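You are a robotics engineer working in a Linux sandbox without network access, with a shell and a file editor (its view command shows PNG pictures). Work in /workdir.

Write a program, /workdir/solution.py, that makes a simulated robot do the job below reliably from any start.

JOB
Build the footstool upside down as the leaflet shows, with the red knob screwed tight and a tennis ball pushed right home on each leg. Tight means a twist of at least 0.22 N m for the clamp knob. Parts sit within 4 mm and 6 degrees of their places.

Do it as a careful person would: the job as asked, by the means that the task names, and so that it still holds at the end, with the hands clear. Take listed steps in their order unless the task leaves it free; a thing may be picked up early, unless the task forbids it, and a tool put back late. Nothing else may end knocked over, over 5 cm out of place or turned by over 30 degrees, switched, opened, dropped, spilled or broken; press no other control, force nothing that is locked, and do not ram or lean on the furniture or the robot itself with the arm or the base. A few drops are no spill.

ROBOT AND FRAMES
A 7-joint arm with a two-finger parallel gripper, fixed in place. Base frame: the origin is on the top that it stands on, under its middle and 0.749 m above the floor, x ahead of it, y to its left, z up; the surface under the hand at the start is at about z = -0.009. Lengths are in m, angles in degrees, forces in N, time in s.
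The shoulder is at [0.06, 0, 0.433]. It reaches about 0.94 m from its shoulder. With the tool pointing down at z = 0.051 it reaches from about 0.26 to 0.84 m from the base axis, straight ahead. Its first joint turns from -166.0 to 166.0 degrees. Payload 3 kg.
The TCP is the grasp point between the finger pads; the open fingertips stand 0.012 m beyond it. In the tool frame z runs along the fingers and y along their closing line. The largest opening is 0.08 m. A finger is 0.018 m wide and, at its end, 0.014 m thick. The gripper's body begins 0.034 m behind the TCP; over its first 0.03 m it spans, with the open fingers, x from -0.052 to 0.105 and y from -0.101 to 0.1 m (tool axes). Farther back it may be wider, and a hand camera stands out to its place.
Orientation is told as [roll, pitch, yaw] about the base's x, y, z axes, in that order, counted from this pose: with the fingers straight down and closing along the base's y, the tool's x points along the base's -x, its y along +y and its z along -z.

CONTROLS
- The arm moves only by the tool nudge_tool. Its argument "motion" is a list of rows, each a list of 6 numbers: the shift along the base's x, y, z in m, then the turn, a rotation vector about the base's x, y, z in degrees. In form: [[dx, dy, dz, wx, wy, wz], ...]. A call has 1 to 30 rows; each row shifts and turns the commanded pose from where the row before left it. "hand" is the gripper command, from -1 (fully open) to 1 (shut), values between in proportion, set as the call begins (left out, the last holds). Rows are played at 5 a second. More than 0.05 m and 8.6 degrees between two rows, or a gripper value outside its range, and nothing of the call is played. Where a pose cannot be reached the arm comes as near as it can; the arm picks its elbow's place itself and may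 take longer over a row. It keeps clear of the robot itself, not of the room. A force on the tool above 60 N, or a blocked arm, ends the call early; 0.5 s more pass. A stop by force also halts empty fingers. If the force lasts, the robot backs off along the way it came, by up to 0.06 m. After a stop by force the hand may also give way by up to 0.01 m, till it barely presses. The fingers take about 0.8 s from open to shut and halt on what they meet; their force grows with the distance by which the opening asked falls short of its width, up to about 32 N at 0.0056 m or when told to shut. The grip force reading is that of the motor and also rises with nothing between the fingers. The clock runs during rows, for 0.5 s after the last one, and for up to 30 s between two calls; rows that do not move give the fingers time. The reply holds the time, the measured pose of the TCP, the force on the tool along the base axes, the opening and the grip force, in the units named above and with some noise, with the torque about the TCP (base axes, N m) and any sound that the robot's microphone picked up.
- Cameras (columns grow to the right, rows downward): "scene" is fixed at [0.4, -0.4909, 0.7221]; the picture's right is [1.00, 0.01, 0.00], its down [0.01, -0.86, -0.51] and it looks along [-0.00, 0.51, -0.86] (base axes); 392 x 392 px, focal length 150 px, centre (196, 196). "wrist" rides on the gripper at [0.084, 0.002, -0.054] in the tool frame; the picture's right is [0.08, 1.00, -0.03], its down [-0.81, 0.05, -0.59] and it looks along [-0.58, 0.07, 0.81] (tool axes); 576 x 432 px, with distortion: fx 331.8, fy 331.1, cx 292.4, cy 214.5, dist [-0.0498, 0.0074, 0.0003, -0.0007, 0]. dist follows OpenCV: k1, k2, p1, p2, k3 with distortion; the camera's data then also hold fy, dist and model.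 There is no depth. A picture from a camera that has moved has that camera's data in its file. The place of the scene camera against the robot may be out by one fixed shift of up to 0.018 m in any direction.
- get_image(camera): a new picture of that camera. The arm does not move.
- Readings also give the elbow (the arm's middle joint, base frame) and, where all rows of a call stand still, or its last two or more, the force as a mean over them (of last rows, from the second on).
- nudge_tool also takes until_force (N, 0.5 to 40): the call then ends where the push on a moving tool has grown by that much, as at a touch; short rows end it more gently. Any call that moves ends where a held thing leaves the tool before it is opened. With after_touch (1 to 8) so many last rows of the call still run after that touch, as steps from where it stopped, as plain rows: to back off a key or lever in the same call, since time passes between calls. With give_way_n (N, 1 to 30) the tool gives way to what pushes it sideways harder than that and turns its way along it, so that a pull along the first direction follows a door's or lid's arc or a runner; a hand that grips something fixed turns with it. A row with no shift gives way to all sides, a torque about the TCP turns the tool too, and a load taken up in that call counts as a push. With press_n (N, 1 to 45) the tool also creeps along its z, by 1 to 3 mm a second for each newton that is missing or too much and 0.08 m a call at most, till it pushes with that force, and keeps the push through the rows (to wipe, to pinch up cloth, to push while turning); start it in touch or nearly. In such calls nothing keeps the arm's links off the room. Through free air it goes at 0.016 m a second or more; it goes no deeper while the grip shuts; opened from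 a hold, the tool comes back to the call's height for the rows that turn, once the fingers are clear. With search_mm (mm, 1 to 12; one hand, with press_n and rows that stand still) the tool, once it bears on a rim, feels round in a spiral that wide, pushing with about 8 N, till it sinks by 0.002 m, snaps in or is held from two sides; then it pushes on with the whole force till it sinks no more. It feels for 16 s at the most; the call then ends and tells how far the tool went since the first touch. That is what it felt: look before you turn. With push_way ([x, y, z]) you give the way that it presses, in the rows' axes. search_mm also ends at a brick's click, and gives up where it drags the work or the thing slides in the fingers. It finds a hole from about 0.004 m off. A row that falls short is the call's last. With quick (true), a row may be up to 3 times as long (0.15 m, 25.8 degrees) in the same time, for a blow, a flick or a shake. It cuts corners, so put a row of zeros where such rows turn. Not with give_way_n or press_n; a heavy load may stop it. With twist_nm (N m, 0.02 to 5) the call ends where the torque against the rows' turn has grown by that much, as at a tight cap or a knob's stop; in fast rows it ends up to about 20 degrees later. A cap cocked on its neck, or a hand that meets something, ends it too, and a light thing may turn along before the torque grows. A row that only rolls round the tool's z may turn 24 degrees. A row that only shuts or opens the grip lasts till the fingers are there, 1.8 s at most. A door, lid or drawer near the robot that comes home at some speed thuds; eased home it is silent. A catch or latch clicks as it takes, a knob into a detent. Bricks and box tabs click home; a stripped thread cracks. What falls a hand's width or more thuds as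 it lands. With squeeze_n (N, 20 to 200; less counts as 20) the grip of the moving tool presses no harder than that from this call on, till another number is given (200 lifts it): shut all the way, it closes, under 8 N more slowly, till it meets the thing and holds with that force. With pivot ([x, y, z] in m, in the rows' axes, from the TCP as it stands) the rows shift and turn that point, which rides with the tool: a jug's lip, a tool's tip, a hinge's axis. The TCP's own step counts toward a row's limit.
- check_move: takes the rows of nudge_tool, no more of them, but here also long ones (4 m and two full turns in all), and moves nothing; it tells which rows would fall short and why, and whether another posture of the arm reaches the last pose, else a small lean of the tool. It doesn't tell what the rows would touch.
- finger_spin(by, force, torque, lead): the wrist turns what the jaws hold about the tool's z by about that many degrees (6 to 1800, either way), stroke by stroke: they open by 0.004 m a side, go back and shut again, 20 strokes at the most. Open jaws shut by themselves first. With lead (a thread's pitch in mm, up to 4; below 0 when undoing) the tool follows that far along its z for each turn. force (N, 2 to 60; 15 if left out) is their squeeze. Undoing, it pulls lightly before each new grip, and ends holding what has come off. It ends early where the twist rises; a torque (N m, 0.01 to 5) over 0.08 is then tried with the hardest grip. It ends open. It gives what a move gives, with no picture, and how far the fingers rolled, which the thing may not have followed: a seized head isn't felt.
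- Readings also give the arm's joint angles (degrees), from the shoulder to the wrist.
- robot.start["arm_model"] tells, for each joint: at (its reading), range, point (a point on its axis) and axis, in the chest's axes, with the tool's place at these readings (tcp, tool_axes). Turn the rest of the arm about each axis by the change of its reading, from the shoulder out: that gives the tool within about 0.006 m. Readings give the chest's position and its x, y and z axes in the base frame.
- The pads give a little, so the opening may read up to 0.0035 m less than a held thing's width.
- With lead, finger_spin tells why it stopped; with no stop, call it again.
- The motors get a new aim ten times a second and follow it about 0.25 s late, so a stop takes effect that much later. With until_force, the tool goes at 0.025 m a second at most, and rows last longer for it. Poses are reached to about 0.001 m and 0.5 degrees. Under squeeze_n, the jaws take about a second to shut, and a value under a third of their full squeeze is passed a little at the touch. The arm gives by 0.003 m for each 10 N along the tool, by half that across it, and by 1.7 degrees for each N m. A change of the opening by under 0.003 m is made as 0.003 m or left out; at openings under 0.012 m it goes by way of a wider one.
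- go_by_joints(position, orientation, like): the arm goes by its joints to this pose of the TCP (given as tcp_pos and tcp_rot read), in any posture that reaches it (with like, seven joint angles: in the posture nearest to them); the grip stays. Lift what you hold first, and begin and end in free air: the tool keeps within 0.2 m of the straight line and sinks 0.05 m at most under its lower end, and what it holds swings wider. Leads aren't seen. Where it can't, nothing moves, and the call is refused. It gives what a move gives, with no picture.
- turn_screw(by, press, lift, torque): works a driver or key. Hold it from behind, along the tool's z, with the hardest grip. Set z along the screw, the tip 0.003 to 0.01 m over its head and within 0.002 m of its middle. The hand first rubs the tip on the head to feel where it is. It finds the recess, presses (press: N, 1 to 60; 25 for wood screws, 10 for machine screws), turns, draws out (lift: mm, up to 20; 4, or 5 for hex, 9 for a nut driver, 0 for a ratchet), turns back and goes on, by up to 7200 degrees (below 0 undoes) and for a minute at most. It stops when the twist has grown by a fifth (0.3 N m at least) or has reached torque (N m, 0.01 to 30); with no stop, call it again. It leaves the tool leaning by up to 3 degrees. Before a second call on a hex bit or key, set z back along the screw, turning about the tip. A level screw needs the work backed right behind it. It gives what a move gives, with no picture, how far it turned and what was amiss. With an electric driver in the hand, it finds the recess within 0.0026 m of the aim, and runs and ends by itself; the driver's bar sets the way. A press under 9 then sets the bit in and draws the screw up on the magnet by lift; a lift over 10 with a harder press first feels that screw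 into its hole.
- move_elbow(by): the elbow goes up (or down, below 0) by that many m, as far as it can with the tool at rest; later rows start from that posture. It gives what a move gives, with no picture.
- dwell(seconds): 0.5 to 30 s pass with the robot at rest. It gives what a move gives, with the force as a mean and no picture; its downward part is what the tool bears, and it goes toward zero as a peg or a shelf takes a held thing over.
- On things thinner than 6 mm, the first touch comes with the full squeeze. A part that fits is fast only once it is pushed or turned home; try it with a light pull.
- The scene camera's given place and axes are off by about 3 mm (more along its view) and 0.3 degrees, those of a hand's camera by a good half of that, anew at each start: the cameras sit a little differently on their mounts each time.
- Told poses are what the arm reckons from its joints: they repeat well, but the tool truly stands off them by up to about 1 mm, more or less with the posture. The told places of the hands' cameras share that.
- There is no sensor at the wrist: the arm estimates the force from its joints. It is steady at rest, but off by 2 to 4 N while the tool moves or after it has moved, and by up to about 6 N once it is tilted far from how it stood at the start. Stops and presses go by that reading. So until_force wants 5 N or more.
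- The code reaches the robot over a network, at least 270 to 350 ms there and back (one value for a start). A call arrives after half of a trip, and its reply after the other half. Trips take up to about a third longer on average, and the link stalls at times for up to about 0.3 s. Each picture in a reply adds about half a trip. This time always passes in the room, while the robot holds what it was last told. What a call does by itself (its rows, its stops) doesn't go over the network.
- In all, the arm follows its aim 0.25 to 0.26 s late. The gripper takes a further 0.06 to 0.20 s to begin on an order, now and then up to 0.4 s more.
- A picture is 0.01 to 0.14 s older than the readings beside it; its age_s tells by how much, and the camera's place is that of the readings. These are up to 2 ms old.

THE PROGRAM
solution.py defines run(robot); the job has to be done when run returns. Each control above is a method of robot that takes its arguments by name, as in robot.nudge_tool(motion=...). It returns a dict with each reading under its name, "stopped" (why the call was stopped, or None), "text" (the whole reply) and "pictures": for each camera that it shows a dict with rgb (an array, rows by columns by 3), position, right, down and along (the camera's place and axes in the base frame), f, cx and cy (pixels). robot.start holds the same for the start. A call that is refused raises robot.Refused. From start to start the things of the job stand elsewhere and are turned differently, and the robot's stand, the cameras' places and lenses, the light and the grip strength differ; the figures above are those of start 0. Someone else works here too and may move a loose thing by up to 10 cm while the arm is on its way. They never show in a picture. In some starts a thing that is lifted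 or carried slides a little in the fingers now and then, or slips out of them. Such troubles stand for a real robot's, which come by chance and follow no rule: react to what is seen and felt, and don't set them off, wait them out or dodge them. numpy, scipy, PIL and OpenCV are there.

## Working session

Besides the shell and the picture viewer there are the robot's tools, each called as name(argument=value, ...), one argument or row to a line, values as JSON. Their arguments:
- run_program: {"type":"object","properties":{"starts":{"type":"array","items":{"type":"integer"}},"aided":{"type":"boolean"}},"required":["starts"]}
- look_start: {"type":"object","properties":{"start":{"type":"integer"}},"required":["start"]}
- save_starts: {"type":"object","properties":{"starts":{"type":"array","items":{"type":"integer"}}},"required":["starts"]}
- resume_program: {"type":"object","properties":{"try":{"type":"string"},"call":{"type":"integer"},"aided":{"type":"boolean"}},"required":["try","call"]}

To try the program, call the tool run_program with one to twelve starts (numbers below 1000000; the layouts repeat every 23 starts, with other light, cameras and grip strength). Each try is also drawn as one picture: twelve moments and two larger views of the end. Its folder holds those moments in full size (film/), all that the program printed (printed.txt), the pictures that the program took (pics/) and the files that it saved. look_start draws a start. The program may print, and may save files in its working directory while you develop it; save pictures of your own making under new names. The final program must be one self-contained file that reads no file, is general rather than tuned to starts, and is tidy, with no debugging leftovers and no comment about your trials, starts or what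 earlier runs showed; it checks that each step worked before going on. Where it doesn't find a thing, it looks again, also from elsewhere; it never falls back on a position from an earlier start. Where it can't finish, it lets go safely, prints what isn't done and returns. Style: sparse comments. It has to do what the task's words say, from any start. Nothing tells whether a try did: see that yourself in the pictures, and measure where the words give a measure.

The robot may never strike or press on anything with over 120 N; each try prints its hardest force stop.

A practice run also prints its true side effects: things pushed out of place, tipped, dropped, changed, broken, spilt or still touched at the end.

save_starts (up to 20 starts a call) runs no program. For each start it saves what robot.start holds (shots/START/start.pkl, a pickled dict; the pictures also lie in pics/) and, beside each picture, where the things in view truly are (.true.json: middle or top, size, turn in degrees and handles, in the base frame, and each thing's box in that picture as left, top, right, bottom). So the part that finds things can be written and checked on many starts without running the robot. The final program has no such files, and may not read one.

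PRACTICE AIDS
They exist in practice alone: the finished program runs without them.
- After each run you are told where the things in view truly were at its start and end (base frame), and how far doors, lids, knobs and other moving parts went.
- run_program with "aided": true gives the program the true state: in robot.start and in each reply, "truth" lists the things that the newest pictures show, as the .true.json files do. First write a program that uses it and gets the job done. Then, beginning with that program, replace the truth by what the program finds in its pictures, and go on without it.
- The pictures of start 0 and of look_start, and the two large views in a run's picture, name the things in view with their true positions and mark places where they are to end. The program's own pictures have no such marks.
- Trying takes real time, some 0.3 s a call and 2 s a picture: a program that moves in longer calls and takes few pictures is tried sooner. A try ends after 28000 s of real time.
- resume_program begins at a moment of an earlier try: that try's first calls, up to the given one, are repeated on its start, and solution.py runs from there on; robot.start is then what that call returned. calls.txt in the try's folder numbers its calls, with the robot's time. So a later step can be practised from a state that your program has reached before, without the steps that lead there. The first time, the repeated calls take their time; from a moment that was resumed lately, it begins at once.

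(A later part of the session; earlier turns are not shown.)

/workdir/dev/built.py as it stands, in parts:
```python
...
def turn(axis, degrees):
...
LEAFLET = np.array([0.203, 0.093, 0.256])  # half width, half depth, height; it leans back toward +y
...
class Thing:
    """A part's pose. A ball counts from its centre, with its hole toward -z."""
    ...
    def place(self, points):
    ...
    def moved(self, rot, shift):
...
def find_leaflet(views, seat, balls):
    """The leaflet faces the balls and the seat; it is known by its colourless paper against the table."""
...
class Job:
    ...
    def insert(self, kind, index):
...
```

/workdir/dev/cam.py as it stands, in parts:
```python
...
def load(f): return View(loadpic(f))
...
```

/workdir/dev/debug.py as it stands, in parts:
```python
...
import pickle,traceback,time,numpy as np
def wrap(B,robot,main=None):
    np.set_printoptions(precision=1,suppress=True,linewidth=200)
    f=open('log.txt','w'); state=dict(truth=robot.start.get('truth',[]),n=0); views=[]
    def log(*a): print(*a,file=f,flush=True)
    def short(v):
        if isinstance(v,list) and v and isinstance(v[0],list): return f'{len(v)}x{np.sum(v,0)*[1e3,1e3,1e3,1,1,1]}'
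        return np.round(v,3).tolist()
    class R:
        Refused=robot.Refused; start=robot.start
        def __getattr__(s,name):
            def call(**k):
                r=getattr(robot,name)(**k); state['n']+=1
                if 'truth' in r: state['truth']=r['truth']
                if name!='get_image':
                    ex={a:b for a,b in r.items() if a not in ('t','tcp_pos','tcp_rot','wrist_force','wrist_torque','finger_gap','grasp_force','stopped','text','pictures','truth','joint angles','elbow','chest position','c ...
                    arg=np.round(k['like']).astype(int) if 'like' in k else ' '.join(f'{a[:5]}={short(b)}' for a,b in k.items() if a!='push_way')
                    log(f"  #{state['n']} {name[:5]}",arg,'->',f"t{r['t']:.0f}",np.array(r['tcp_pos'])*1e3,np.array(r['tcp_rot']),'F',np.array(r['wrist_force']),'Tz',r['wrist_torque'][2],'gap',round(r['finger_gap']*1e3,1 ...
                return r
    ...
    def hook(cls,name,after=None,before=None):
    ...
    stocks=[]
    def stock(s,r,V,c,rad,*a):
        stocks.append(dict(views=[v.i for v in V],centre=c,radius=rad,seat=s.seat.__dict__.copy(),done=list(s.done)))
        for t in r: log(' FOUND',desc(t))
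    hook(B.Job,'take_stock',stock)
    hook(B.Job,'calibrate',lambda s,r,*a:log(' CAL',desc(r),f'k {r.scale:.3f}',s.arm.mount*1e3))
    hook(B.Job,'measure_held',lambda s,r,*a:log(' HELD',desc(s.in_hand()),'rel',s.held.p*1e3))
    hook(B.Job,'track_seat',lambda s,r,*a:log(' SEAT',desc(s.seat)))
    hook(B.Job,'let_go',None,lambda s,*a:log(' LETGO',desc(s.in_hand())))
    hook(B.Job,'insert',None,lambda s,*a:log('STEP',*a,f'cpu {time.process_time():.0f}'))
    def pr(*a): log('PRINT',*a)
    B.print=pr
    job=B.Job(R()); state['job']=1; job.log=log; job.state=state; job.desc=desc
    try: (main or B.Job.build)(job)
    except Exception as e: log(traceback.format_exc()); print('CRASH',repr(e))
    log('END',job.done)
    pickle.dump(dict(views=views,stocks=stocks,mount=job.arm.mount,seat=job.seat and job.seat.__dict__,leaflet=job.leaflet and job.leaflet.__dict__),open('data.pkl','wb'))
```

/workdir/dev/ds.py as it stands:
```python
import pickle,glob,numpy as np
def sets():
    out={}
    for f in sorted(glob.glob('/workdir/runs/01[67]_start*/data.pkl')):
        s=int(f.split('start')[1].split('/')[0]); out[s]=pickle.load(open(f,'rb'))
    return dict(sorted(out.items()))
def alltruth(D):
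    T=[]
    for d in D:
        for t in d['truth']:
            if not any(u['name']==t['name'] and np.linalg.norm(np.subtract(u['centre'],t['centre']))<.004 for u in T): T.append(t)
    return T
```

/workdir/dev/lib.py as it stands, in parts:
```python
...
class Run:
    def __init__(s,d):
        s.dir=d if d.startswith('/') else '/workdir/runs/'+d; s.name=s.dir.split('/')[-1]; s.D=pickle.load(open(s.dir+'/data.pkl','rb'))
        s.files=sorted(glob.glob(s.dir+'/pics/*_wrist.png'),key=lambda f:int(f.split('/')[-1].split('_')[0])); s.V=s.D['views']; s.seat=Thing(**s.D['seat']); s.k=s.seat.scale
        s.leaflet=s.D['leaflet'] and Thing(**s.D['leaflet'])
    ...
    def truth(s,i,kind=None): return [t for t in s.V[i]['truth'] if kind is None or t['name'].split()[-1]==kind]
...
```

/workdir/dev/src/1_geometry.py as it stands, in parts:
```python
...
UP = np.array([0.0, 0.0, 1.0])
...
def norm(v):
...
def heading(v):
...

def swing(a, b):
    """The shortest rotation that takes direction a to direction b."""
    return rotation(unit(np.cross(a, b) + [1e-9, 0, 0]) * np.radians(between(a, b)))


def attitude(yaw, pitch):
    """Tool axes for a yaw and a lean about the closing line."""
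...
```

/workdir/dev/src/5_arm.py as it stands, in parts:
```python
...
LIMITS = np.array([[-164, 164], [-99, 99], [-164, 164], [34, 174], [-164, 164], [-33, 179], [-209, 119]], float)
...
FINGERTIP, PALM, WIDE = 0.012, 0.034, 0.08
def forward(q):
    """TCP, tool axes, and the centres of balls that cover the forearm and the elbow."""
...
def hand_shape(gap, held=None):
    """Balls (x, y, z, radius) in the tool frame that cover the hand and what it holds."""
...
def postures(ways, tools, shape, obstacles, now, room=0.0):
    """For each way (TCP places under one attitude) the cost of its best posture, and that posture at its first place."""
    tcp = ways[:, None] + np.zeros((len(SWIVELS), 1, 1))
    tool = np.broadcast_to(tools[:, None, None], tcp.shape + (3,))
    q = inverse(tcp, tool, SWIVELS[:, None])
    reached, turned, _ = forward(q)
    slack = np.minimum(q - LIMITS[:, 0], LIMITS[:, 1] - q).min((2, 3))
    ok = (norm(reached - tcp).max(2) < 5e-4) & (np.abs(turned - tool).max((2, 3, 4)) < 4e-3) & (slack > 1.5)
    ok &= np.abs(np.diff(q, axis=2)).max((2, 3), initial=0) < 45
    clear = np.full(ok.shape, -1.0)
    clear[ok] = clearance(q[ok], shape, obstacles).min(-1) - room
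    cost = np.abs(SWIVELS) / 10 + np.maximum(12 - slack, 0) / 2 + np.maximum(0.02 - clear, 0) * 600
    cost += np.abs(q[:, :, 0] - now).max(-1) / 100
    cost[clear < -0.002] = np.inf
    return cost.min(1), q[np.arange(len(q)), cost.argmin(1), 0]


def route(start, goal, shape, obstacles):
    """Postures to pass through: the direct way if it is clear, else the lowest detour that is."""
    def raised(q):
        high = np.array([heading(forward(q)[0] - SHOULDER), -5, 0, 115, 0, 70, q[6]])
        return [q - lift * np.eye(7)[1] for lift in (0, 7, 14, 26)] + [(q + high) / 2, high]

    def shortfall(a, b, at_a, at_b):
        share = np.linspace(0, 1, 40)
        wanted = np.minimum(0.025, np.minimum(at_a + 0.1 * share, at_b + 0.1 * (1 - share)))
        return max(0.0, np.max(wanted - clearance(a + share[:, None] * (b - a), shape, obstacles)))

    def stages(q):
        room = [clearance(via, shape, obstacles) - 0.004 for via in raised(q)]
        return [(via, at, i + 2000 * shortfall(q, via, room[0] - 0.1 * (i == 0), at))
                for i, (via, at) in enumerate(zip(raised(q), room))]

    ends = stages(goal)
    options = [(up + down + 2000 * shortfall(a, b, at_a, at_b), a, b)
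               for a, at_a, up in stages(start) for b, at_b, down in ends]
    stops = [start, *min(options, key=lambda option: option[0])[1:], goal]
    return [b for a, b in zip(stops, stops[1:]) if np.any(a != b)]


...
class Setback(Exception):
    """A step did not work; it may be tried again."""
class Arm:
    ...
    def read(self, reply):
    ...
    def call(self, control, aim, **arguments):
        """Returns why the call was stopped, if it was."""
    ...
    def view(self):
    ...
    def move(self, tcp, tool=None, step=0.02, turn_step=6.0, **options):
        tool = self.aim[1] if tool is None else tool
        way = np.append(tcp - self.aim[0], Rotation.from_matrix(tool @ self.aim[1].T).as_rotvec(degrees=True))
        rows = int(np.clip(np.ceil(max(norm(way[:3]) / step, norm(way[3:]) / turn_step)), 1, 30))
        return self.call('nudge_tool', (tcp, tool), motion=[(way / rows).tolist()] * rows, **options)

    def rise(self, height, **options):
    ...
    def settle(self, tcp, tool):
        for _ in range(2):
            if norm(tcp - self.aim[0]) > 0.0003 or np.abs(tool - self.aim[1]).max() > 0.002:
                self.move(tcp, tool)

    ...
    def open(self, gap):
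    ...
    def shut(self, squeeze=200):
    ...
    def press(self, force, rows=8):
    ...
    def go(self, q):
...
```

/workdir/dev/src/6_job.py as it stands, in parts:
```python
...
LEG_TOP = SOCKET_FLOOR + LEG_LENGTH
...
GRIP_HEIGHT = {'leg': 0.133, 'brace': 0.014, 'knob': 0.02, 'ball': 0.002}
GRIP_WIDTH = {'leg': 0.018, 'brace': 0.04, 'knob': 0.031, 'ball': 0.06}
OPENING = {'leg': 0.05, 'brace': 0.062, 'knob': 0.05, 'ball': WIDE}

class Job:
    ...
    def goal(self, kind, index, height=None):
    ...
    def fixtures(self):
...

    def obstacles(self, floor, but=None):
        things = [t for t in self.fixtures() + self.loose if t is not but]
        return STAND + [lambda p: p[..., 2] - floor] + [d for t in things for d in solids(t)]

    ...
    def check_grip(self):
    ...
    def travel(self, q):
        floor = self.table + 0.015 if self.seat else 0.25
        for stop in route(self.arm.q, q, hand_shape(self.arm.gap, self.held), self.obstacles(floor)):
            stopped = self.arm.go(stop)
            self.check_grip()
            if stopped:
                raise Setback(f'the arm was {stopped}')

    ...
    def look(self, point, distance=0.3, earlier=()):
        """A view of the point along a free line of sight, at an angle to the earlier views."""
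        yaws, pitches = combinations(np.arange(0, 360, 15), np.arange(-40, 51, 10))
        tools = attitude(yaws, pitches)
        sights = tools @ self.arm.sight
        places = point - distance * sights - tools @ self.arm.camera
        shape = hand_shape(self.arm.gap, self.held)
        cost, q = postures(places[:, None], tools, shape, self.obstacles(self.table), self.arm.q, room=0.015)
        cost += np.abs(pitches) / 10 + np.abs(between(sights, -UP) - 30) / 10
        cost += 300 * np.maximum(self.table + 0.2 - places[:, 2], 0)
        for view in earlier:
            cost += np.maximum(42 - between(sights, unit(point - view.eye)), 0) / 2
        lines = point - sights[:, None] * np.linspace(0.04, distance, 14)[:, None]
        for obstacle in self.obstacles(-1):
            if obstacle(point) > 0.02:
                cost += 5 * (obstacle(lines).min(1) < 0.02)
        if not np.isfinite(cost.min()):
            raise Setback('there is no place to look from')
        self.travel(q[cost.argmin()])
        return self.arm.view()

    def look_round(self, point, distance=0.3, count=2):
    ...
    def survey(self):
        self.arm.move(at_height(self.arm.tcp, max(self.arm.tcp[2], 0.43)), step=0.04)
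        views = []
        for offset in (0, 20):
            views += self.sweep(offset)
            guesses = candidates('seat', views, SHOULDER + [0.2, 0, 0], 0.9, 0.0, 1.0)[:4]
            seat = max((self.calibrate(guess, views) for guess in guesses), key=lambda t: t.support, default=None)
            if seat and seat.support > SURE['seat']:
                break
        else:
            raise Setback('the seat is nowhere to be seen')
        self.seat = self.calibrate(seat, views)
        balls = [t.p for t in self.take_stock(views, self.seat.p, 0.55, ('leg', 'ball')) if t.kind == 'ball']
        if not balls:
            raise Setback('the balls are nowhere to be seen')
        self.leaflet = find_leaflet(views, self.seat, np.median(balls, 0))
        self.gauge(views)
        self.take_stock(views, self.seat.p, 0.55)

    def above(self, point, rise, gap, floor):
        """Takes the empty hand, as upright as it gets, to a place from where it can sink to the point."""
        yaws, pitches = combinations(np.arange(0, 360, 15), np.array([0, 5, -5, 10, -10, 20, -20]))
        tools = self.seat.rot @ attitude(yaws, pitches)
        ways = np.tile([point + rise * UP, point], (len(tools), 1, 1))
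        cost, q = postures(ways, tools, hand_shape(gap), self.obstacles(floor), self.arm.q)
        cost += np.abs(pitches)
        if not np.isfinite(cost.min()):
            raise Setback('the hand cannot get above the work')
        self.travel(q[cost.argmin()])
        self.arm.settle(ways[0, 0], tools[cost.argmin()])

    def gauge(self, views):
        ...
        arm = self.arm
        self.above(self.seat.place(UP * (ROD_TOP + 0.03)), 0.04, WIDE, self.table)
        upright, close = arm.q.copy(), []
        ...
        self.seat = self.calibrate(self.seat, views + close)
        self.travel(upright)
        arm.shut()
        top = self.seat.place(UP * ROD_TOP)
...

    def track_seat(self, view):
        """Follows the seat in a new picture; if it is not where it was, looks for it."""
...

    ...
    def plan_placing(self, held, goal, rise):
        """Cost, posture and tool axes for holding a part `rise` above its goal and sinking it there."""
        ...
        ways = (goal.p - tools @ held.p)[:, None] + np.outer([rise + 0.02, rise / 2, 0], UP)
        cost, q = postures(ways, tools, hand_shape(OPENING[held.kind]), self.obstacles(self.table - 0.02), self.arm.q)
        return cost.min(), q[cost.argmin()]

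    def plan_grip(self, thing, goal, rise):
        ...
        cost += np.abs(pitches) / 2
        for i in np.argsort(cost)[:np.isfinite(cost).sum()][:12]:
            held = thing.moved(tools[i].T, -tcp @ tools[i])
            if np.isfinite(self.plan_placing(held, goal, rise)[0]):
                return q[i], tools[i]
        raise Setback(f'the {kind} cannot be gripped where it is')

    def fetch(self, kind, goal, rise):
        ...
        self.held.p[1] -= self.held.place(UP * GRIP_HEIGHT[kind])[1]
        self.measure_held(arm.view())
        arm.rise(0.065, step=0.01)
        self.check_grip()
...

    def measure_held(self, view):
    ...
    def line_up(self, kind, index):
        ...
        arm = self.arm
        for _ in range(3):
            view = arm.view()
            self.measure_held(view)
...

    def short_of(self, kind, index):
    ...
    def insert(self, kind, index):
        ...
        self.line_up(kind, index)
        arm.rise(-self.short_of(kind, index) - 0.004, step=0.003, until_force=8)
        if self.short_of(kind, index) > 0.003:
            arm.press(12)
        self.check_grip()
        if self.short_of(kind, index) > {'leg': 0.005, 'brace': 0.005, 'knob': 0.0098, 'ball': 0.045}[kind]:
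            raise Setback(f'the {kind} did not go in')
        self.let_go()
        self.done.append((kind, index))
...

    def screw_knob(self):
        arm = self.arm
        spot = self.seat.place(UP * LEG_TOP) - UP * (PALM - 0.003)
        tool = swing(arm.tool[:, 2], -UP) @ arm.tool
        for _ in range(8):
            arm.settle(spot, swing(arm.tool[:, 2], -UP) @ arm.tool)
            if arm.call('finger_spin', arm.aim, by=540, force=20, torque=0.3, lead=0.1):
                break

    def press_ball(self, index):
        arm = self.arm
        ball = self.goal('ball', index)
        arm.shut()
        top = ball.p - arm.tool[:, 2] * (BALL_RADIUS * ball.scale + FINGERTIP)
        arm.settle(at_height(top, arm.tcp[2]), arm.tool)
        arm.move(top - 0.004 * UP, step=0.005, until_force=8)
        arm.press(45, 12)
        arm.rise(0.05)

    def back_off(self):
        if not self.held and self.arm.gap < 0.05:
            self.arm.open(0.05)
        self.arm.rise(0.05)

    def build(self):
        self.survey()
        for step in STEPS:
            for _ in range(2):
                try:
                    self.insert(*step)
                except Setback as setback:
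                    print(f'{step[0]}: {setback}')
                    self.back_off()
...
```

```bash
cd /workdir/dev && cat mk.py && python3 - <<'E'
s=open('src/5_arm.py').read()
s=s.replace('''    return [b for a, b in zip(stops, stops[1:]) if np.any(a != b)]
''','''    return [q for a, b in zip(stops, stops[1:]) if np.any(a != b) for q in stretches(a, b)]


def stretches(a, b):
    """Splits a move by joints into parts that each keep near the straight line, so that the arm takes no other way."""
    path = forward(np.linspace(a, b, 9))[0]
    if norm(path - np.linspace(path[0], path[-1], 9)).max() < 0.045:
        return [b]
    return stretches(a, (a + b) / 2) + stretches((a + b) / 2, b)
''')
s+='''
    def glide(self, q):
        """The same way as `go`, but slowly."""
        tcp, tool, _ = forward(np.linspace(self.q, q, 21))
        rows = 20 * max(norm(np.diff(tcp, axis=0)).max() / 0.018, norm(turned(tool[:-1], tool[1:])).max() / 6)
        for part in np.array_split(np.linspace(self.q, q, int(rows) + 2)[1:], int(rows) // 20 + 1):
            tcp, tool = (np.concatenate([[now], later]) for now, later in zip(self.aim, forward(part)))
            motion = np.hstack([np.diff(tcp, axis=0), turned(tool[:-1], tool[1:])])
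            stopped = self.call('nudge_tool', (tcp[-1], tool[-1]), motion=motion.tolist())
            if not stopped and np.abs(self.q - part[-1])[3:].max() > 6:
                stopped = self.go(part[-1])
            if stopped:
                return stopped
        return None
'''
s=s.replace("Rotation.from_matrix(tool @ self.aim[1].T).as_rotvec(degrees=True))","turned(self.aim[1], tool))")
s=s.replace("reached, turned, _ = forward(q)","reached, axes, _ = forward(q)").replace("np.abs(turned - tool)","np.abs(axes - tool)")
open('src/5_arm.py','w').write(s)
s=open('src/1_geometry.py').read()
s=s.replace('''def swing(''','''def turned(a, b):
    """The rotation vector, in degrees, from axes a to axes b."""
    return Rotation.from_matrix(b @ np.swapaxes(a, -1, -2)).as_rotvec(degrees=True)


def swing(''')
open('src/1_geometry.py','w').write(s)

s=open('src/6_job.py').read()
s=s.replace('''    def obstacles(self, floor, but=None):
        things = [t for t in self.fixtures() + self.loose if t is not but]
''','''    def obstacles(self, floor=0.0, but=None):
        floor = self.table + floor if self.leaflet else LEAFLET[2] + 0.02
        things = [t for t in self.fixtures() + self.loose if t is not but]
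''')
s=s.replace('''        floor = self.table + 0.015 if self.seat else 0.25
        for stop in route(self.arm.q, q, hand_shape(self.arm.gap, self.held), self.obstacles(floor)):
            stopped = self.arm.go(stop)
''','''        for stop in route(self.arm.q, q, hand_shape(self.arm.gap, self.held), self.obstacles(0.015)):
            stopped = self.arm.glide(stop) if self.held else self.arm.go(stop)
''')
s=s.replace("self.obstacles(self.table)","self.obstacles()").replace("self.obstacles(self.table - ","self.obstacles(-")
s=s.replace('''        self.leaflet = find_leaflet(views, self.seat, np.median(balls, 0))
''','''        views += self.look_round(np.median(balls, 0), 0.65)
        self.leaflet = find_leaflet(views, self.seat, np.median(balls, 0))
''')
s=s.replace("def above(self, point, rise, gap, floor):","def above(self, point, rise):").replace("hand_shape(gap), self.obstacles(floor)","hand_shape(self.arm.gap), self.obstacles()").replace("0.04, WIDE, self.table)","0.04)")
a=s.index("        self.travel(upright)\n"); b=s.index("    def track_seat")
s=s[:a]+"\n"+s[b:]
s=s.replace('''        for i in np.argsort(cost)[:np.isfinite(cost).sum()][:12]:
            held = thing.moved(tools[i].T, -tcp @ tools[i])
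            if np.isfinite(self.plan_placing(held, goal, rise)[0]):
                return q[i], tools[i]
        raise Setback(f'the {kind} cannot be gripped where it is')
''','''        judged = set()
        while np.isfinite(cost.min()):
            i = cost.argmin()
            if pitches[i] in judged:
                return q[i], tools[i]
            judged.add(pitches[i])
            cost[pitches == pitches[i]] += self.plan_placing(thing.moved(tools[i].T, -tcp @ tools[i]), goal, rise)[0]
        raise Setback(f'the {kind} cannot be gripped where it is')
''')
s=s.replace('''        arm.rise(-self.short_of(kind, index) - 0.004, step=0.003, until_force=8)
        if self.short_of(kind, index) > 0.003:
            arm.press(12)
        self.check_grip()
        if self.short_of(kind, index) > {'leg': 0.005, 'brace': 0.005, 'knob': 0.0098, 'ball': 0.045}[kind]:
            raise Setback(f'the {kind} did not go in')
''','''        for _ in range(5):
            before = self.short_of(kind, index)
            arm.rise(-before - 0.003, step=0.0025, until_force=8)
            self.check_grip()
            if self.short_of(kind, index) > SLACK[kind]:
                arm.press(12)
                self.check_grip()
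            if not SLACK[kind] < self.short_of(kind, index) < before - 0.002:
                break
        if self.short_of(kind, index) > SLACK[kind]:
            raise Setback(f'the {kind} did not go in')
''')
s=s.replace("OPENING = {","SLACK = {'leg': 0.01, 'brace': 0.005, 'knob': 0.0098, 'ball': 0.03}\nOPENING = {")
s=s.replace("        self.measure_held(arm.view())\n        arm.rise(0.065","        arm.rise(0.065")
a=s.index("    def screw_knob"); b=s.index("    def press_ball")
s=s[:a]+'''    def screw_knob(self):
        arm = self.arm
        spot = self.seat.place(UP * LEG_TOP) - UP * (PALM - 0.003)
        for _ in range(8):
            arm.settle(spot, swing(arm.tool[:, 2], -UP) @ arm.tool)
            if arm.call('finger_spin', arm.aim, by=540, force=20, torque=0.15, lead=0.1):
                break
        arm.rise(0.07)
        self.track_seat(arm.view())
        self.tighten()

    def tighten(self):
        arm = self.arm
        grip = self.goal('knob', 0).place(UP * GRIP_HEIGHT['knob'])
        tools = self.seat.rot @ attitude(np.arange(4) * 90 + 8, np.zeros(4))
        ways = np.tile([grip + 0.06 * UP, grip], (4, 1, 1))
        cost, q = postures(ways, tools, hand_shape(arm.gap), self.obstacles(), arm.q, room=-0.01)
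        cost += 100 * (q[:, 6] > LIMITS[6, 1] - 25)
        self.travel(q[cost.argmin()])
        for _ in range(4):
            arm.settle(grip, tools[cost.argmin()])
            arm.shut()
            arm.press(15, 5)
            arm.call('nudge_tool', arm.aim, motion=[[0, 0, 0, 0, 0, -2.0]] * 8, press_n=15, twist_nm=0.7)
            loaded = arm.reply['wrist_torque'][2]
            arm.open(OPENING['knob'])
            twist = loaded - arm.reply['wrist_torque'][2]
            print('twist', twist)
            if twist > 0.35:
                break

'''+s[b:]
s=s.replace("for _ in range(2):\n                try:","for _ in range(3):\n                try:")
open('src/6_job.py','w').write(s)

s=open('debug.py').read()
s=s.replace("def wrap(B,robot,main=None):","def wrap(B,robot,main=None,resume=None):")
s=s.replace("""    hook(B.Job,'insert',None,lambda s,*a:log('STEP',*a,f'cpu {time.process_time():.0f}'))
    def pr(*a): log('PRINT',*a)
""","""    saves={}
    def pack(v):
        if isinstance(v,B.Thing): return ('T',{k:np.copy(x) if isinstance(x,np.ndarray) else x for k,x in v.__dict__.items()})
        return [pack(x) for x in v] if isinstance(v,list) else v
    def unpack(v):
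        if isinstance(v,tuple) and v[0]=='T': return B.Thing(**v[1])
        return [unpack(x) for x in v] if isinstance(v,list) else v
    def save(): saves[state['n']]=dict({k:pack(v) for k,v in job.__dict__.items() if k not in('arm','log','state','desc')},mount=job.arm.mount.copy())
    hook(B.Job,'insert',None,lambda s,*a:(save(),log('STEP',*a,f"at #{state['n']} cpu {time.process_time():.0f}")))
    def pr(*a): save(); log('PRINT',*a)
""")
s=s.replace("""    try: (main or""","""    if resume:
        name,n=resume.split(':'); S=pickle.load(open(f'/workdir/runs/{name}/data.pkl','rb'))['saves']; S=dict(S[max(k for k in S if k<=int(n))]); state['n']=int(n)
        job.arm.mount[:]=S.pop('mount'); job.__dict__.update({k:unpack(v) for k,v in S.items()}); B.Job.survey=lambda s:None
    try: (main or""")
s=s.replace("dict(views=views,","dict(saves=saves,views=views,")
s=s.replace("""    hook(B.Job,'let_go'""","""    def lf(s,*a):
        T=[t for v in views for t in v['truth'] if 'leaflet' in t['name']]
        log(' LEAFLET',s.leaflet.p*1e3,f'{s.leaflet.support:.2f}',T and ((s.leaflet.p-T[0]['centre'])[:2]*1e3,round((B.heading(s.leaflet.rot[:,0])-T[0]['yaw']+180)%360-180)))
    hook(B.Job,'gauge',None,lf)
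    hook(B.Job,'let_go'""")
s=s.replace("and 'mean' not in a}","and 'mean' not in a and 'stops so' not in a}").replace("(r['stopped'] or '')[:70]","(r['stopped'] or '').replace('the force on the tool ','').replace('stopped in ','').replace('changed by as much as was asked','touch')[:45].split('touch')[0]")
open('debug.py','w').write(s)
E
```

```text
import lib,sys
s=open('/workdir/dev/built.py').read()
if 'final' not in sys.argv:
    s+='''

def run(robot):
    import sys; sys.path.insert(0,'/workdir/dev'); import debug
    class M: pass
    m=M(); m.__dict__=globals()
    debug.wrap(m,robot,globals().get('main'))
'''
    for f in sys.argv[1:]: s+=open(f).read()
open('/workdir/solution.py','w').write(s)
```

```bash
cd /workdir/dev && cat > mk.py <<'E'
import lib,sys
s=open('/workdir/dev/built.py').read()
if 'final' not in sys.argv:
    res=next((a for a in sys.argv[1:] if ':' in a),None)
    s+=f'''

def run(robot):
    import sys; sys.path.insert(0,'/workdir/dev'); import debug
    class M: pass
    m=M(); m.__dict__=globals()
    debug.wrap(m,robot,globals().get('main'),{res!r})
'''
    for f in sys.argv[1:]:
        if ':' not in f: s+=open(f).read()
open('/workdir/solution.py','w').write(s)
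E
cat > sm.sh <<'E'
#!/bin/bash
for d in /workdir/runs/$1_start*; do echo "== $(basename $d) $(grep END $d/log.txt | grep -o '(' | wc -l) done"; grep -E "PRINT|LEAFLET|left the tool|passed its limit|blocked|Error" $d/log.txt | sed -E 's/^  (#[0-9]+) .* -> (t[0-9]+ \[[^]]*\]).* gap/ \1 \2/' | cut -c1-130 | head -${2:-12}; done
E
chmod +x sm.sh; python3 mk.py; python3 t7.py 0 2 9 14 21
```

```text
0 le:10 le:0 le:0 le:30 br:10 kn:0 ba:10 ba:0 ba:0 ba:30
2 le:10 le:0 le:10 le:40 br:10 kn:10 ba:10 ba:0 ba:10 ba:30
9 le:10 le:0 le:10 le:40 br:20 kn:10 ba:10 ba:0 ba:10 ba:40
14 le:10 le:0 le:10 le:40 br:20 kn:0 ba:10 ba:0 ba:10 ba:40
21 le:0 le:0 le:0 le:0 br:0 kn:0 ba:0 ba:0 ball:FAIL ba:40
```

run_program(
  starts=[18,21],
  aided=true,
)

```text
start 18: the program ran to its end; ended at 781 s after 326 calls; force stops 0; side effects: none; picture: runs/020_start18/film.png
truly, at the start (base frame, m): footstool leg middle [0.82, 0.249, 0.074], turned -25.0 degrees; footstool leg middle [0.348, -0.242, 0.074], turned 33.0 degrees; footstool leg middle [0.772, 0.199, 0.074], turned 104.0 degrees; footstool leg middle [0.289, -0.277, 0.074], turned -3.0 degrees; cross brace middle [0.289, -0.126, 0.003], turned 25.0 degrees; tennis ball middle [0.746, 0.293, 0.026], turned -143.0 degrees; tennis ball middle [0.677, 0.222, 0.026], turned 127.0 degrees; tennis ball middle [0.676, 0.361, 0.026], turned 2.0 degrees; tennis ball middle [0.607, 0.291, 0.026], turned 151.0 degrees; footstool seat middle [0.5, 0.047, 0.059], turned 172.0 degrees; brace tray middle [0.297, -0.158, 0.005], turned -149.0 degrees; footstool leaflet middle [0.886, 0.109, 0.114], turned -134.0 degrees; tennis ball tray middle [0.701, 0.268, 0.005], turned -134.0 degrees
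truly, at the end (base frame, m): footstool leg middle [0.447, 0.121, 0.093], turned 146.0 degrees; footstool leg middle [0.573, 0.103, 0.093], turned 96.0 degrees; footstool leg middle [0.428, -0.006, 0.094], turned 19.0 degrees; cross brace middle [0.501, 0.048, 0.106], turned 82.0 degrees; tennis ball middle [0.573, 0.103, 0.147], turned -160.0 degrees; tennis ball middle [0.428, -0.006, 0.148], turned 99.0 degrees; tennis ball middle [0.447, 0.121, 0.148], turned -36.0 degrees; tennis ball middle [0.556, -0.024, 0.148], turned 123.0 degrees; clamp knob middle [0.5, 0.048, 0.125], turned -97.0 degrees; footstool seat middle [0.5, 0.048, 0.059], turned 172.0 degrees; tennis ball tray middle [0.701, 0.268, 0.005], turned -134.0 degrees; footstool leaflet middle [0.886, 0.109, 0.114], turned -134.0 degrees; brace tray middle [0.297, -0.158, 0.005], turned -149.0 degrees

start 21: the program ran to its end; ended at 792 s after 319 calls; force stops 0; side effects: none; picture: runs/020_start21/film.png
truly, at the start (base frame, m): footstool leg middle [0.721, 0.225, 0.074], turned -82.0 degrees; footstool leg middle [0.211, 0.556, 0.074], turned -174.0 degrees; footstool leg middle [0.673, 0.273, 0.074], turned -25.0 degrees; footstool leg middle [0.147, 0.578, 0.074], turned -128.0 degrees; cross brace middle [0.26, 0.661, 0.004], turned -23.0 degrees; tennis ball middle [0.766, 0.297, 0.026], turned -84.0 degrees; tennis ball middle [0.697, 0.366, 0.026], turned 19.0 degrees; tennis ball middle [0.835, 0.367, 0.026], turned 47.0 degrees; tennis ball middle [0.766, 0.435, 0.026], turned 102.0 degrees; clamp knob middle [0.267, 0.522, 0.007], turned 143.0 degrees; footstool leaflet middle [0.589, 0.14, 0.115], turned 141.0 degrees; footstool seat middle [0.507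, 0.503, 0.059], turned 180.0 degrees
truly, at the end (base frame, m): footstool leg middle [0.57, 0.44, 0.094], turned -42.0 degrees; footstool leg middle [0.443, 0.441, 0.094], turned 175.0 degrees; footstool leg middle [0.57, 0.567, 0.094], turned -25.0 degrees; footstool leg middle [0.444, 0.568, 0.094], turned -177.0 degrees; cross brace middle [0.507, 0.504, 0.106], turned -90.0 degrees; tennis ball middle [0.444, 0.44, 0.147], turned -114.0 degrees; tennis ball middle [0.444, 0.568, 0.147], turned 69.0 degrees; tennis ball middle [0.836, 0.366, 0.026], turned 47.0 degrees; tennis ball middle [0.57, 0.44, 0.147], turned 164.0 degrees; clamp knob middle [0.507, 0.504, 0.125], turned -144.0 degrees; tennis ball tray middle [0.743, 0.342, 0.006], turned 135.0 degrees; footstool seat middle [0.507, 0.504, 0.059], turned 180.0 degrees; footstool leaflet middle [0.589, 0.14, 0.115], turned 141.0 degrees
```

```bash
cd /workdir/dev && ./sm.sh 020; grep -A22 -m1 "finge" ../runs/020_start18/log.txt | cut -c1-210
```

```text
== 020_start18 10 done
 LEAFLET [882.2 114.6  -4.7] 0.24 (array([-3.8,  5.6]), 0)
PRINT twist 0.22999999999999998
PRINT twist 0.24
PRINT twist 0.58
== 020_start21 9 done
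 LEAFLET [592.6 129.3  -9.3] 0.31 (array([  3.6, -10.7]), -1)
PRINT twist 0.2
PRINT twist 0.23
PRINT twist 0.32
PRINT twist 0.26999999999999996
PRINT ball: the ball cannot be gripped where it is
PRINT ball: the ball cannot be gripped where it is
PRINT ball: the ball cannot be gripped where it is
PRINT ball: the ball cannot be gripped where it is
  #190 finge by=540 force=20 torqu=0.15 lead=0.1 -> t388 [500.   47.7 140.6] [  -0.6   -0.1 -103.5] F [-0.9  1.4  0.7] Tz -0.13 gap 49.0  {'fingers rolled': 540.0, 'strokes': 4}
  #191 nudge motio=1x[ 0.4  0.1  1.  -0.  -0.6  0. ] -> t389 [499.7  47.9 141.6] [   0.1   -0.3 -103.5] F [-1.2  0.7  1. ] Tz -0.21 gap 49.0  
  #192 finge by=540 force=20 torqu=0.15 lead=0.1 -> t431 [499.5  46.9 140. ] [   0.3   -0.1 -103.9] F [-0.4  0.1  1.1] Tz -0.13 gap 49.0  {'fingers rolled': 540.0, 'strokes': 4}
  #193 nudge motio=1x[0.9 0.9 1.6 0.2 0.3 0. ] -> t432 [500.6  48.  141.4] [   0.3   -0.1 -103.9] F [-0.2 -0.4  1.2] Tz -0.13 gap 49.0  
  #194 finge by=540 force=20 torqu=0.15 lead=0.1 -> t474 [499.7  47.7 139.8] [   0.     0.1 -104.1] F [0.  2.3 1.5] Tz -0.19 gap 49.0  {'fingers rolled': 540.0, 'strokes': 4}
  #195 nudge motio=1x[ 0.7  0.1  1.8 -0.1  0.  -0. ] -> t476 [500.3  48.1 141.6] [   0.     0.1 -104.1] F [-0.8  1.3  1.3] Tz 0.01 gap 49.0  
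  #196 finge by=540 force=20 torqu=0.15 lead=0.1 -> t524 [499.2  47.5 138.8] [ 0.1 -0.1 22.2] F [-0.6  1.   1.9] Tz -0.14 gap 49.0 the twist at the wrist rose to the torque ask {'fingers rolled': 450.0, 'stroke
  #197 nudge motio=4x[ 0.  0. 70.  0.  0.  0.] -> t526 [499.1  47.5 208.5] [ 0.1 -0.1 22.2] F [-0.4  2.2  0.3] Tz -0.2 gap 49.0  
  #198 view 59
 SEAT seat [500.1  48.2  -7.8] s1.00 err [0.1 0.2 0.5] tool [-0.2  0.2 -0.5] tilt 0.0/0 yaw 81.8/172.0
  #199 go_by [  6  10   0 148   0  21   6] -> t528 [500.5  47.8 195. ] [ 0.  -0.1 -0.2] F [0.6 0.8 0.4] Tz -0.15 gap 49.0  
  #200 nudge motio=3x[  0.   0. -60.  -0.  -0.   0.] -> t530 [500.5  48.1 135.4] [0.1 0.  0. ] F [0.  0.7 1.8] Tz -0.05 gap 49.0  
  #201 nudge motio=1x[0. 0. 0. 0. 0. 0.] hand=1.0 squee=200 -> t532 [500.3  47.9 135.5] [0. 0. 0.] F [-1.1  1.7  0.6] Tz -0.02 gap 32.2  
  #202 nudge motio=5x[0. 0. 0. 0. 0. 0.] press=15 -> t533 [500.3  48.  135.5] [ 0.  -0.1  0. ] F [-5.9 -0.9 15.8] Tz 0.02 gap 32.2  
  #203 nudge motio=8x[  0.   0.   0.   0.   0. -16.] press=15 twist=0.7 -> t536 [500.3  47.8 135.3] [  0.   -0.3 -15.7] F [-6.1 -0.9 15.8] Tz 0.18 gap 32.2  
  #204 nudge motio=1x[0. 0. 0. 0. 0. 0.] hand=-0.25 squee=200 -> t538 [500.3  47.8 135.2] [  0.   -0.3 -16. ] F [-0.3  1.5  2. ] Tz -0.05 gap 50.2  
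PRINT twist 0.22999999999999998
  #205 nudge motio=3x[-0.2  0.4 -0.4  0.   0.3 15.5] -> t539 [500.1  48.1 130.4] [ 0.2  0.3 -0.4] F [-0.4  1.1  1.1] Tz -0.17 gap 50.2  
  #206 nudge motio=1x[-0.   0.1  4.5 -0.2 -0.3  0.2] -> t540 [499.9  48.2 135. ] [-0.3  0.2 -0.6] F [-1.1 -0.1  0.4] Tz -0.13 gap 50.2  
  #207 nudge motio=1x[0. 0. 0. 0. 0. 0.] hand=1.0 squee=200 -> t542 [500.1  47.7 134.8] [-0.3  0.2 -0.6] F [-1.2 -1.4  1. ] Tz 0.0 gap 32.1  
  #208 nudge motio=5x[0. 0. 0. 0. 0. 0.] press=15 -> t544 [500.1  47.7 134.7] [-0.3  0.1 -0.5] F [-6.9 -3.5 14.6] Tz -0.16 gap 32.1  
  #209 nudge motio=8x[  0.   0.   0.   0.   0. -16.] press=15 twist=0.7 -> t547 [500.1  48.1 134.3] [ -0.4  -0.2 -15.6] F [-4.6 -5.8 15.1] Tz 0.13 gap 32.1  
  #210 nudge motio=1x[0. 0. 0. 0. 0. 0.] hand=-0.25 squee=200 -> t549 [500.1  48.2 134.2] [ -0.3  -0.2 -15.7] F [-0.7  0.3  0. ] Tz -0.11 gap 50.0  
```

```bash
cd /workdir/dev && cat > x1.py <<'E'

def main(job):
    arm=job.arm
    def show(tag):
        arm.view(); T={t['name'].split()[-1]:t for t in job.state['truth']}
        tz=[]
        for _ in range(4):
            arm.call('dwell',arm.aim,seconds=0.5); tz.append(arm.reply['wrist_torque'][2])
        job.log('X',tag,'tool',round(arm.reply['tcp_rot'][2]),'knob',T.get('knob',{}).get('yaw'),'seat',T.get('seat',{}).get('yaw'),'gap',arm.gap,'Tz',tz)
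        return T
    T=show('start'); job.log('X',T['knob']); job.log('X',arm.reply['text'][:900])
    grip = job.goal('knob', 0).place(UP * GRIP_HEIGHT['knob']); tool=arm.tool
    for _ in range(6):
        arm.settle(grip, tool); arm.shut(); arm.press(15, 5); show('gripped')
        arm.call('nudge_tool', arm.aim, motion=[[0, 0, 0, 0, 0, -2.0]] * 8, press_n=15); show('turned')
        arm.open(.05); show('open')
    arm.rise(.1)
E
python3 mk.py 020_start18:199 x1.py
```

```text
(no output)
```

resume_program(
  try="020_start18",
  call=199,
  aided=true,
)

```text
start 18: the program crashed; ended at 528 s after 0 calls; force stops 0; side effects: none; picture: runs/021_start18/film.png
truly, at the start (base frame, m): footstool leg middle [0.82, 0.249, 0.074], turned -25.0 degrees; footstool leg middle [0.348, -0.242, 0.074], turned 33.0 degrees; footstool leg middle [0.772, 0.199, 0.074], turned 104.0 degrees; footstool leg middle [0.289, -0.277, 0.074], turned -3.0 degrees; cross brace middle [0.289, -0.126, 0.003], turned 25.0 degrees; tennis ball middle [0.746, 0.293, 0.026], turned -143.0 degrees; tennis ball middle [0.677, 0.222, 0.026], turned 127.0 degrees; tennis ball middle [0.676, 0.361, 0.026], turned 2.0 degrees; tennis ball middle [0.607, 0.291, 0.026], turned 151.0 degrees; footstool seat middle [0.5, 0.047, 0.059], turned 172.0 degrees; brace tray middle [0.297, -0.158, 0.005], turned -149.0 degrees; footstool leaflet middle [0.886, 0.109, 0.114], turned -134.0 degrees; tennis ball tray middle [0.701, 0.268, 0.005], turned -134.0 degrees
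truly, at the end (base frame, m): footstool leg middle [0.554, -0.024, 0.093], turned 27.0 degrees; footstool leg middle [0.445, 0.12, 0.094], turned 146.0 degrees; footstool leg middle [0.572, 0.102, 0.093], turned 96.0 degrees; footstool leg middle [0.427, -0.007, 0.094], turned 19.0 degrees; cross brace middle [0.5, 0.047, 0.106], turned 82.0 degrees; tennis ball middle [0.746, 0.293, 0.026], turned -143.0 degrees; tennis ball middle [0.677, 0.222, 0.026], turned 127.0 degrees; tennis ball middle [0.676, 0.361, 0.026], turned 2.0 degrees; tennis ball middle [0.607, 0.291, 0.026], turned 151.0 degrees; clamp knob middle [0.5, 0.048, 0.125], turned -53.0 degrees; footstool seat middle [0.5, 0.048, 0.059], turned 172.0 degrees; brace tray middle [0.297, -0.158, 0.005], turned -149.0 degrees; tennis ball tray middle [0.701, 0.268, 0.005], turned -134.0 degrees; footstool leaflet middle [0.886, 0.109, 0.114], turned -134.0 degrees
Traceback (most recent call last):
  File "solution.py", line 1059, in run
    debug.wrap(m,robot,globals().get('main'),'020_start18:199')
    ~~~~~~~~~~^^^^^^^^^^^^^^^^^^^^^^^^^^^^^^^^^^^^^^^^^^^^^^^^^
  File "/workdir/dev/debug.py", line 68, in wrap
    job=B.Job(R()); state['job']=1; job.log=log; job.state=state; job.desc=desc
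  File "solution.py", line 699, in __init__
    self.arm = Arm(robot)
               ~~~^^^^^^^
  File "solution.py", line 613, in __init__
    first = View(robot.start['pictures']['wrist'], self.tcp, self.tool, self.gap, self.mount)
                 ~~~~~~~~~~~~~~~~~~~~~~~^^^^^^^^^
KeyError: 'wrist'
```

```bash
cd /workdir; d=$(ls -d runs/* | tail -1); echo $d; grep -vE "^  #" $d/log.txt | cut -c1-330
```

```text
runs/021_start18
```

```bash
cd /workdir/dev && sed -i "s/first = View(robot.start\['pictures'\]\['wrist'\], self.tcp, self.tool, self.gap, self.mount)/first = self.view()/" src/5_arm.py && sed -i "s/s.V=s.D\['views'\];/s.V=s.D['views']; s.files=s.files[-len(s.V):];/" lib.py && grep -n "first = " src/5_arm.py && python3 mk.py 020_start18:199 x1.py
```

```text
46:    first = unit(np.cross(UP, upper) + 1e-9 * hinge)
165:        first = self.view()
```

resume_program(
  try="020_start18",
  call=199,
  aided=true,
)

```text
start 18: the program ran to its end; ended at 708 s after 132 calls; force stops 0; side effects: none; picture: runs/022_start18/film.png
truly, at the start (base frame, m): footstool leg middle [0.82, 0.249, 0.074], turned -25.0 degrees; footstool leg middle [0.348, -0.242, 0.074], turned 33.0 degrees; footstool leg middle [0.772, 0.199, 0.074], turned 104.0 degrees; footstool leg middle [0.289, -0.277, 0.074], turned -3.0 degrees; cross brace middle [0.289, -0.126, 0.003], turned 25.0 degrees; tennis ball middle [0.746, 0.293, 0.026], turned -143.0 degrees; tennis ball middle [0.677, 0.222, 0.026], turned 127.0 degrees; tennis ball middle [0.676, 0.361, 0.026], turned 2.0 degrees; tennis ball middle [0.607, 0.291, 0.026], turned 151.0 degrees; footstool seat middle [0.5, 0.047, 0.059], turned 172.0 degrees; brace tray middle [0.297,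 -0.158, 0.005], turned -149.0 degrees; footstool leaflet middle [0.886, 0.109, 0.114], turned -134.0 degrees; tennis ball tray middle [0.701, 0.268, 0.005], turned -134.0 degrees
truly, at the end (base frame, m): footstool leg middle [0.555, -0.025, 0.093], turned 27.0 degrees; footstool leg middle [0.446, 0.119, 0.093], turned 146.0 degrees; footstool leg middle [0.572, 0.102, 0.093], turned 96.0 degrees; footstool leg middle [0.428, -0.007, 0.094], turned 19.0 degrees; cross brace middle [0.501, 0.047, 0.106], turned 82.0 degrees; tennis ball middle [0.746, 0.293, 0.026], turned -143.0 degrees; tennis ball middle [0.677, 0.222, 0.026], turned 127.0 degrees; tennis ball middle [0.676, 0.361, 0.026], turned 2.0 degrees; tennis ball middle [0.607, 0.291, 0.026], turned 151.0 degrees; clamp knob middle [0.5, 0.047, 0.125], turned -121.0 degrees; footstool seat middle [0.5, 0.047, 0.059], turned 172.0 degrees; brace tray middle [0.297, -0.158, 0.005], turned -149.0 degrees; tennis ball tray middle [0.701, 0.268, 0.005], turned -134.0 degrees; footstool leaflet middle [0.886, 0.109, 0.114], turned -134.0 degrees
```

```bash
cd /workdir; d=$(ls -d runs/* | tail -1); echo $d; grep -vE "^  #" $d/log.txt | cut -c1-330
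```

```text
runs/022_start18
X start tool 0 knob -53.0 seat 172.0 gap 0.049 Tz [-0.15, -0.16, -0.16, -0.16]
X {'name': 'clamp knob', 'centre': [0.5, 0.048, 0.125], 'size': [0.033, 0.033, 0.023], 'yaw': -53.0, 'tilt': 0, 'foot_top_z': [0.114, 0.137]}
X t: 534.8
tcp_pos: [0.5005, 0.0477, 0.1951]
tcp_rot: [0.1, 0.0, 0.0]
wrist_force: [0.5, 0.8, 0.5]
mean force: [0.56, 0.84, 0.45]
wrist_torque: [-0.13, -0.29, -0.16]
finger_gap: 0.049
grasp_force: 0.0
joint angles: [9.0, 10.3, -2.6, 148.3, 1.4, 21.4, 5.2]
elbow: [0.196, 0.0179, 0.729]
chest position: [0.0, -0.0, 0.433]
chest axes: [[1.0, 0.0, 0.0], [0.0, 1.0, 0.0], [0.0, 0.0, 1.0]]
X gripped tool 0 knob -53.0 seat 172.0 gap 0.0322 Tz [-0.15, -0.13, -0.21, -0.04]
X turned tool -16 knob -68.0 seat 172.0 gap 0.0321 Tz [-0.01, -0.2, -0.03, -0.33]
X open tool -16 knob -68.0 seat 172.0 gap 0.05 Tz [0.02, 0.02, 0.02, 0.02]
X gripped tool 0 knob -68.0 seat 172.0 gap 0.0321 Tz [-0.22, -0.33, -0.09, -0.01]
X turned tool -16 knob -83.0 seat 172.0 gap 0.0321 Tz [0.12, 0.01, -0.12, 0.23]
X open tool -15 knob -83.0 seat 172.0 gap 0.05 Tz [0.0, -0.01, -0.01, -0.02]
X gripped tool 0 knob -83.0 seat 172.0 gap 0.0322 Tz [-0.35, -0.2, -0.18, -0.19]
X turned tool -16 knob -96.0 seat 172.0 gap 0.0319 Tz [-0.11, -0.25, -0.28, -0.48]
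X open tool -16 knob -95.0 seat 172.0 gap 0.0499 Tz [-0.13, -0.13, -0.12, -0.12]
X gripped tool 0 knob -95.0 seat 172.0 gap 0.0323 Tz [0.09, 0.27, 0.28, 0.02]
X turned tool -16 knob -110.0 seat 172.0 gap 0.0324 Tz [-0.23, -0.18, 0.03, 0.15]
X open tool -16 knob -110.0 seat 172.0 gap 0.0504 Tz [-0.22, -0.22, -0.22, -0.23]
X gripped tool 0 knob -110.0 seat 172.0 gap 0.0318 Tz [-0.5, -0.14, -0.13, -0.44]
X turned tool -16 knob -119.0 seat 172.0 gap 0.0317 Tz [0.36, 0.22, 0.28, -0.18]
X open tool -16 knob -120.0 seat 172.0 gap 0.0497 Tz [-0.15, -0.15, -0.15, -0.16]
X gripped tool 0 knob -120.0 seat 172.0 gap 0.0324 Tz [-0.1, -0.02, -0.01, 0.04]
X turned tool -16 knob -121.0 seat 172.0 gap 0.0317 Tz [-0.16, 0.19, 0.14, -0.24]
X open tool -16 knob -121.0 seat 172.0 gap 0.0497 Tz [-0.09, -0.1, -0.1, -0.09]
END [('leg', 0), ('leg', 1), ('leg', 2), ('leg', 3), ('brace', 0)]
```

```bash
cd /workdir/dev && cat > x1.py <<'E'

def main(job):
    arm=job.arm
    def show(tag,*a):
        T={t['name'].split()[-1]:t for t in job.state['truth']}; stale=T.get('knob',{}).get('yaw')
        arm.view(); T={t['name'].split()[-1]:t for t in job.state['truth']}
        job.log('X',tag,'tool',round(arm.reply['tcp_rot'][2]),'knob',T.get('knob',{}).get('yaw'),'seat',T.get('seat',{}).get('yaw'),*a)
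        return T
    T=show('start'); y0=T['seat']['yaw']
    grip = job.goal('knob', 0).place(UP * GRIP_HEIGHT['knob']); tool0=arm.tool
    for press,rows,calls,sign in [(0,4,1,1)]*2+[(0,1,8,1)]*4+[(0,8,1,1),(0,2,1,1),(0,1,8,-1),(0,2,1,1),(15,1,8,1),(15,2,1,1),(15,2,1,1),(15,1,1,1)]:
        tool=turn(2,(T['seat']['yaw']-y0))@tool0; grip[:2]=T['knob']['centre'][:2]
        arm.settle(grip, tool); arm.shut(); kw={}
        if press: arm.press(press, 5); kw=dict(press_n=press)
        tz=[]
        for _ in range(calls):
            arm.call('nudge_tool', arm.aim, motion=[[0, 0, 0, 0, 0, -16.0*sign/rows/calls]] * rows, **kw); tz.append(arm.reply['wrist_torque'][2])
        gf=arm.reply['grasp_force']; arm.open(.05); T=show(f'p{press} rows{rows} calls{calls} {sign}',tz,'open',arm.reply['wrist_torque'][2],'gf',gf)
    arm.rise(.1)
E
python3 mk.py 020_start18:199 x1.py
```

```text
(no output)
```

resume_program(
  try="020_start18",
  call=199,
  aided=true,
)

```text
start 18: the program ran to its end; ended at 680 s after 122 calls; force stops 0; side effects: none; picture: runs/023_start18/film.png
truly, at the start (base frame, m): footstool leg middle [0.82, 0.249, 0.074], turned -25.0 degrees; footstool leg middle [0.348, -0.242, 0.074], turned 33.0 degrees; footstool leg middle [0.772, 0.199, 0.074], turned 104.0 degrees; footstool leg middle [0.289, -0.277, 0.074], turned -3.0 degrees; cross brace middle [0.289, -0.126, 0.003], turned 25.0 degrees; tennis ball middle [0.746, 0.293, 0.026], turned -143.0 degrees; tennis ball middle [0.677, 0.222, 0.026], turned 127.0 degrees; tennis ball middle [0.676, 0.361, 0.026], turned 2.0 degrees; tennis ball middle [0.607, 0.291, 0.026], turned 151.0 degrees; footstool seat middle [0.5, 0.047, 0.059], turned 172.0 degrees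; brace tray middle [0.297, -0.158, 0.005], turned -149.0 degrees; footstool leaflet middle [0.886, 0.109, 0.114], turned -134.0 degrees; tennis ball tray middle [0.701, 0.268, 0.005], turned -134.0 degrees
truly, at the end (base frame, m): footstool leg middle [0.545, -0.028, 0.093], turned 20.0 degrees; footstool leg middle [0.454, 0.128, 0.093], turned 139.0 degrees; footstool leg middle [0.577, 0.095, 0.093], turned 89.0 degrees; footstool leg middle [0.421, 0.004, 0.094], turned 12.0 degrees; cross brace middle [0.5, 0.049, 0.106], turned 75.0 degrees; tennis ball middle [0.746, 0.293, 0.026], turned -143.0 degrees; tennis ball middle [0.677, 0.222, 0.026], turned 127.0 degrees; tennis ball middle [0.676, 0.361, 0.026], turned 2.0 degrees; tennis ball middle [0.607, 0.291, 0.026], turned 151.0 degrees; clamp knob middle [0.5, 0.049, 0.125], turned -134.0 degrees; footstool seat middle [0.5, 0.049, 0.059], turned 165.0 degrees; brace tray middle [0.297, -0.158, 0.005], turned -149.0 degrees; tennis ball tray middle [0.701, 0.268, 0.005], turned -134.0 degrees; footstool leaflet middle [0.886, 0.109, 0.114], turned -134.0 degrees
```

```bash
cd /workdir; d=$(ls -d runs/* | tail -1); echo $d; grep -vE "^  #" $d/log.txt | cut -c1-330; grep -A3 -B1 "seat was not" runs/019_start12/log.txt | head -0; grep SEAT runs/019_start12/log.txt | tail -1
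```

```text
runs/023_start18
X start tool 0 knob -53.0 seat 172.0
X p0 rows4 calls1 1 tool -16 knob -69.0 seat 172.0 [0.17] open -0.02 gf 46.3
X p0 rows4 calls1 1 tool -17 knob -84.0 seat 172.0 [0.07] open -0.02 gf 45.8
X p0 rows1 calls8 1 tool -17 knob -92.0 seat 172.0 [0.34, 0.25, 0.26, 0.39, 0.25, 0.3, 0.2, 0.11] open 0.0 gf 43.7
X p0 rows1 calls8 1 tool -16 knob -105.0 seat 166.0 [0.43, 0.01, 0.2, 0.17, 0.12, 0.15, 0.4, 0.09] open -0.1 gf 46.1
X p0 rows1 calls8 1 tool -22 knob -118.0 seat 165.0 [0.27, 0.21, 0.43, 0.58, 0.62, 0.8, 0.61, 0.66] open 0.03 gf 46.0
X p0 rows1 calls8 1 tool -23 knob -125.0 seat 165.0 [0.3, 0.27, 0.53, 0.47, 0.78, 0.77, 0.49, 0.74] open 0.02 gf 46.0
X p0 rows8 calls1 1 tool -23 knob -126.0 seat 165.0 [0.76] open -0.14 gf 45.6
X p0 rows2 calls1 1 tool -24 knob -126.0 seat 165.0 [0.8] open -0.08 gf 45.8
X p0 rows1 calls8 -1 tool 9 knob -117.0 seat 165.0 [-0.68, -0.91, -0.81, -0.53, -0.75, -0.65, -0.43, -0.73] open -0.14 gf 45.9
X p0 rows2 calls1 1 tool -23 knob -126.0 seat 165.0 [0.77] open -0.14 gf 45.1
X p15 rows1 calls8 1 tool -22 knob -128.0 seat 165.0 [0.5, 0.5, 0.44, 0.43, 0.27, 0.42, 0.54, 0.83] open -0.17 gf 45.5
X p15 rows2 calls1 1 tool -23 knob -128.0 seat 165.0 [0.59] open -0.18 gf 42.7
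X p15 rows2 calls1 1 tool -23 knob -133.0 seat 165.0 [0.51] open -0.38 gf 45.8
X p15 rows1 calls1 1 tool -22 knob -134.0 seat 165.0 [0.27] open -0.13 gf 45.3
END [('leg', 0), ('leg', 1), ('leg', 2), ('leg', 3), ('brace', 0)]
 SEAT seat [542.8 386.5  -2.8] s1.00 err [ 0.8 -1.5  0.5] tool [ 1.6  0.8 -0.5] tilt 0.0/0 yaw 73.2/73.0
```

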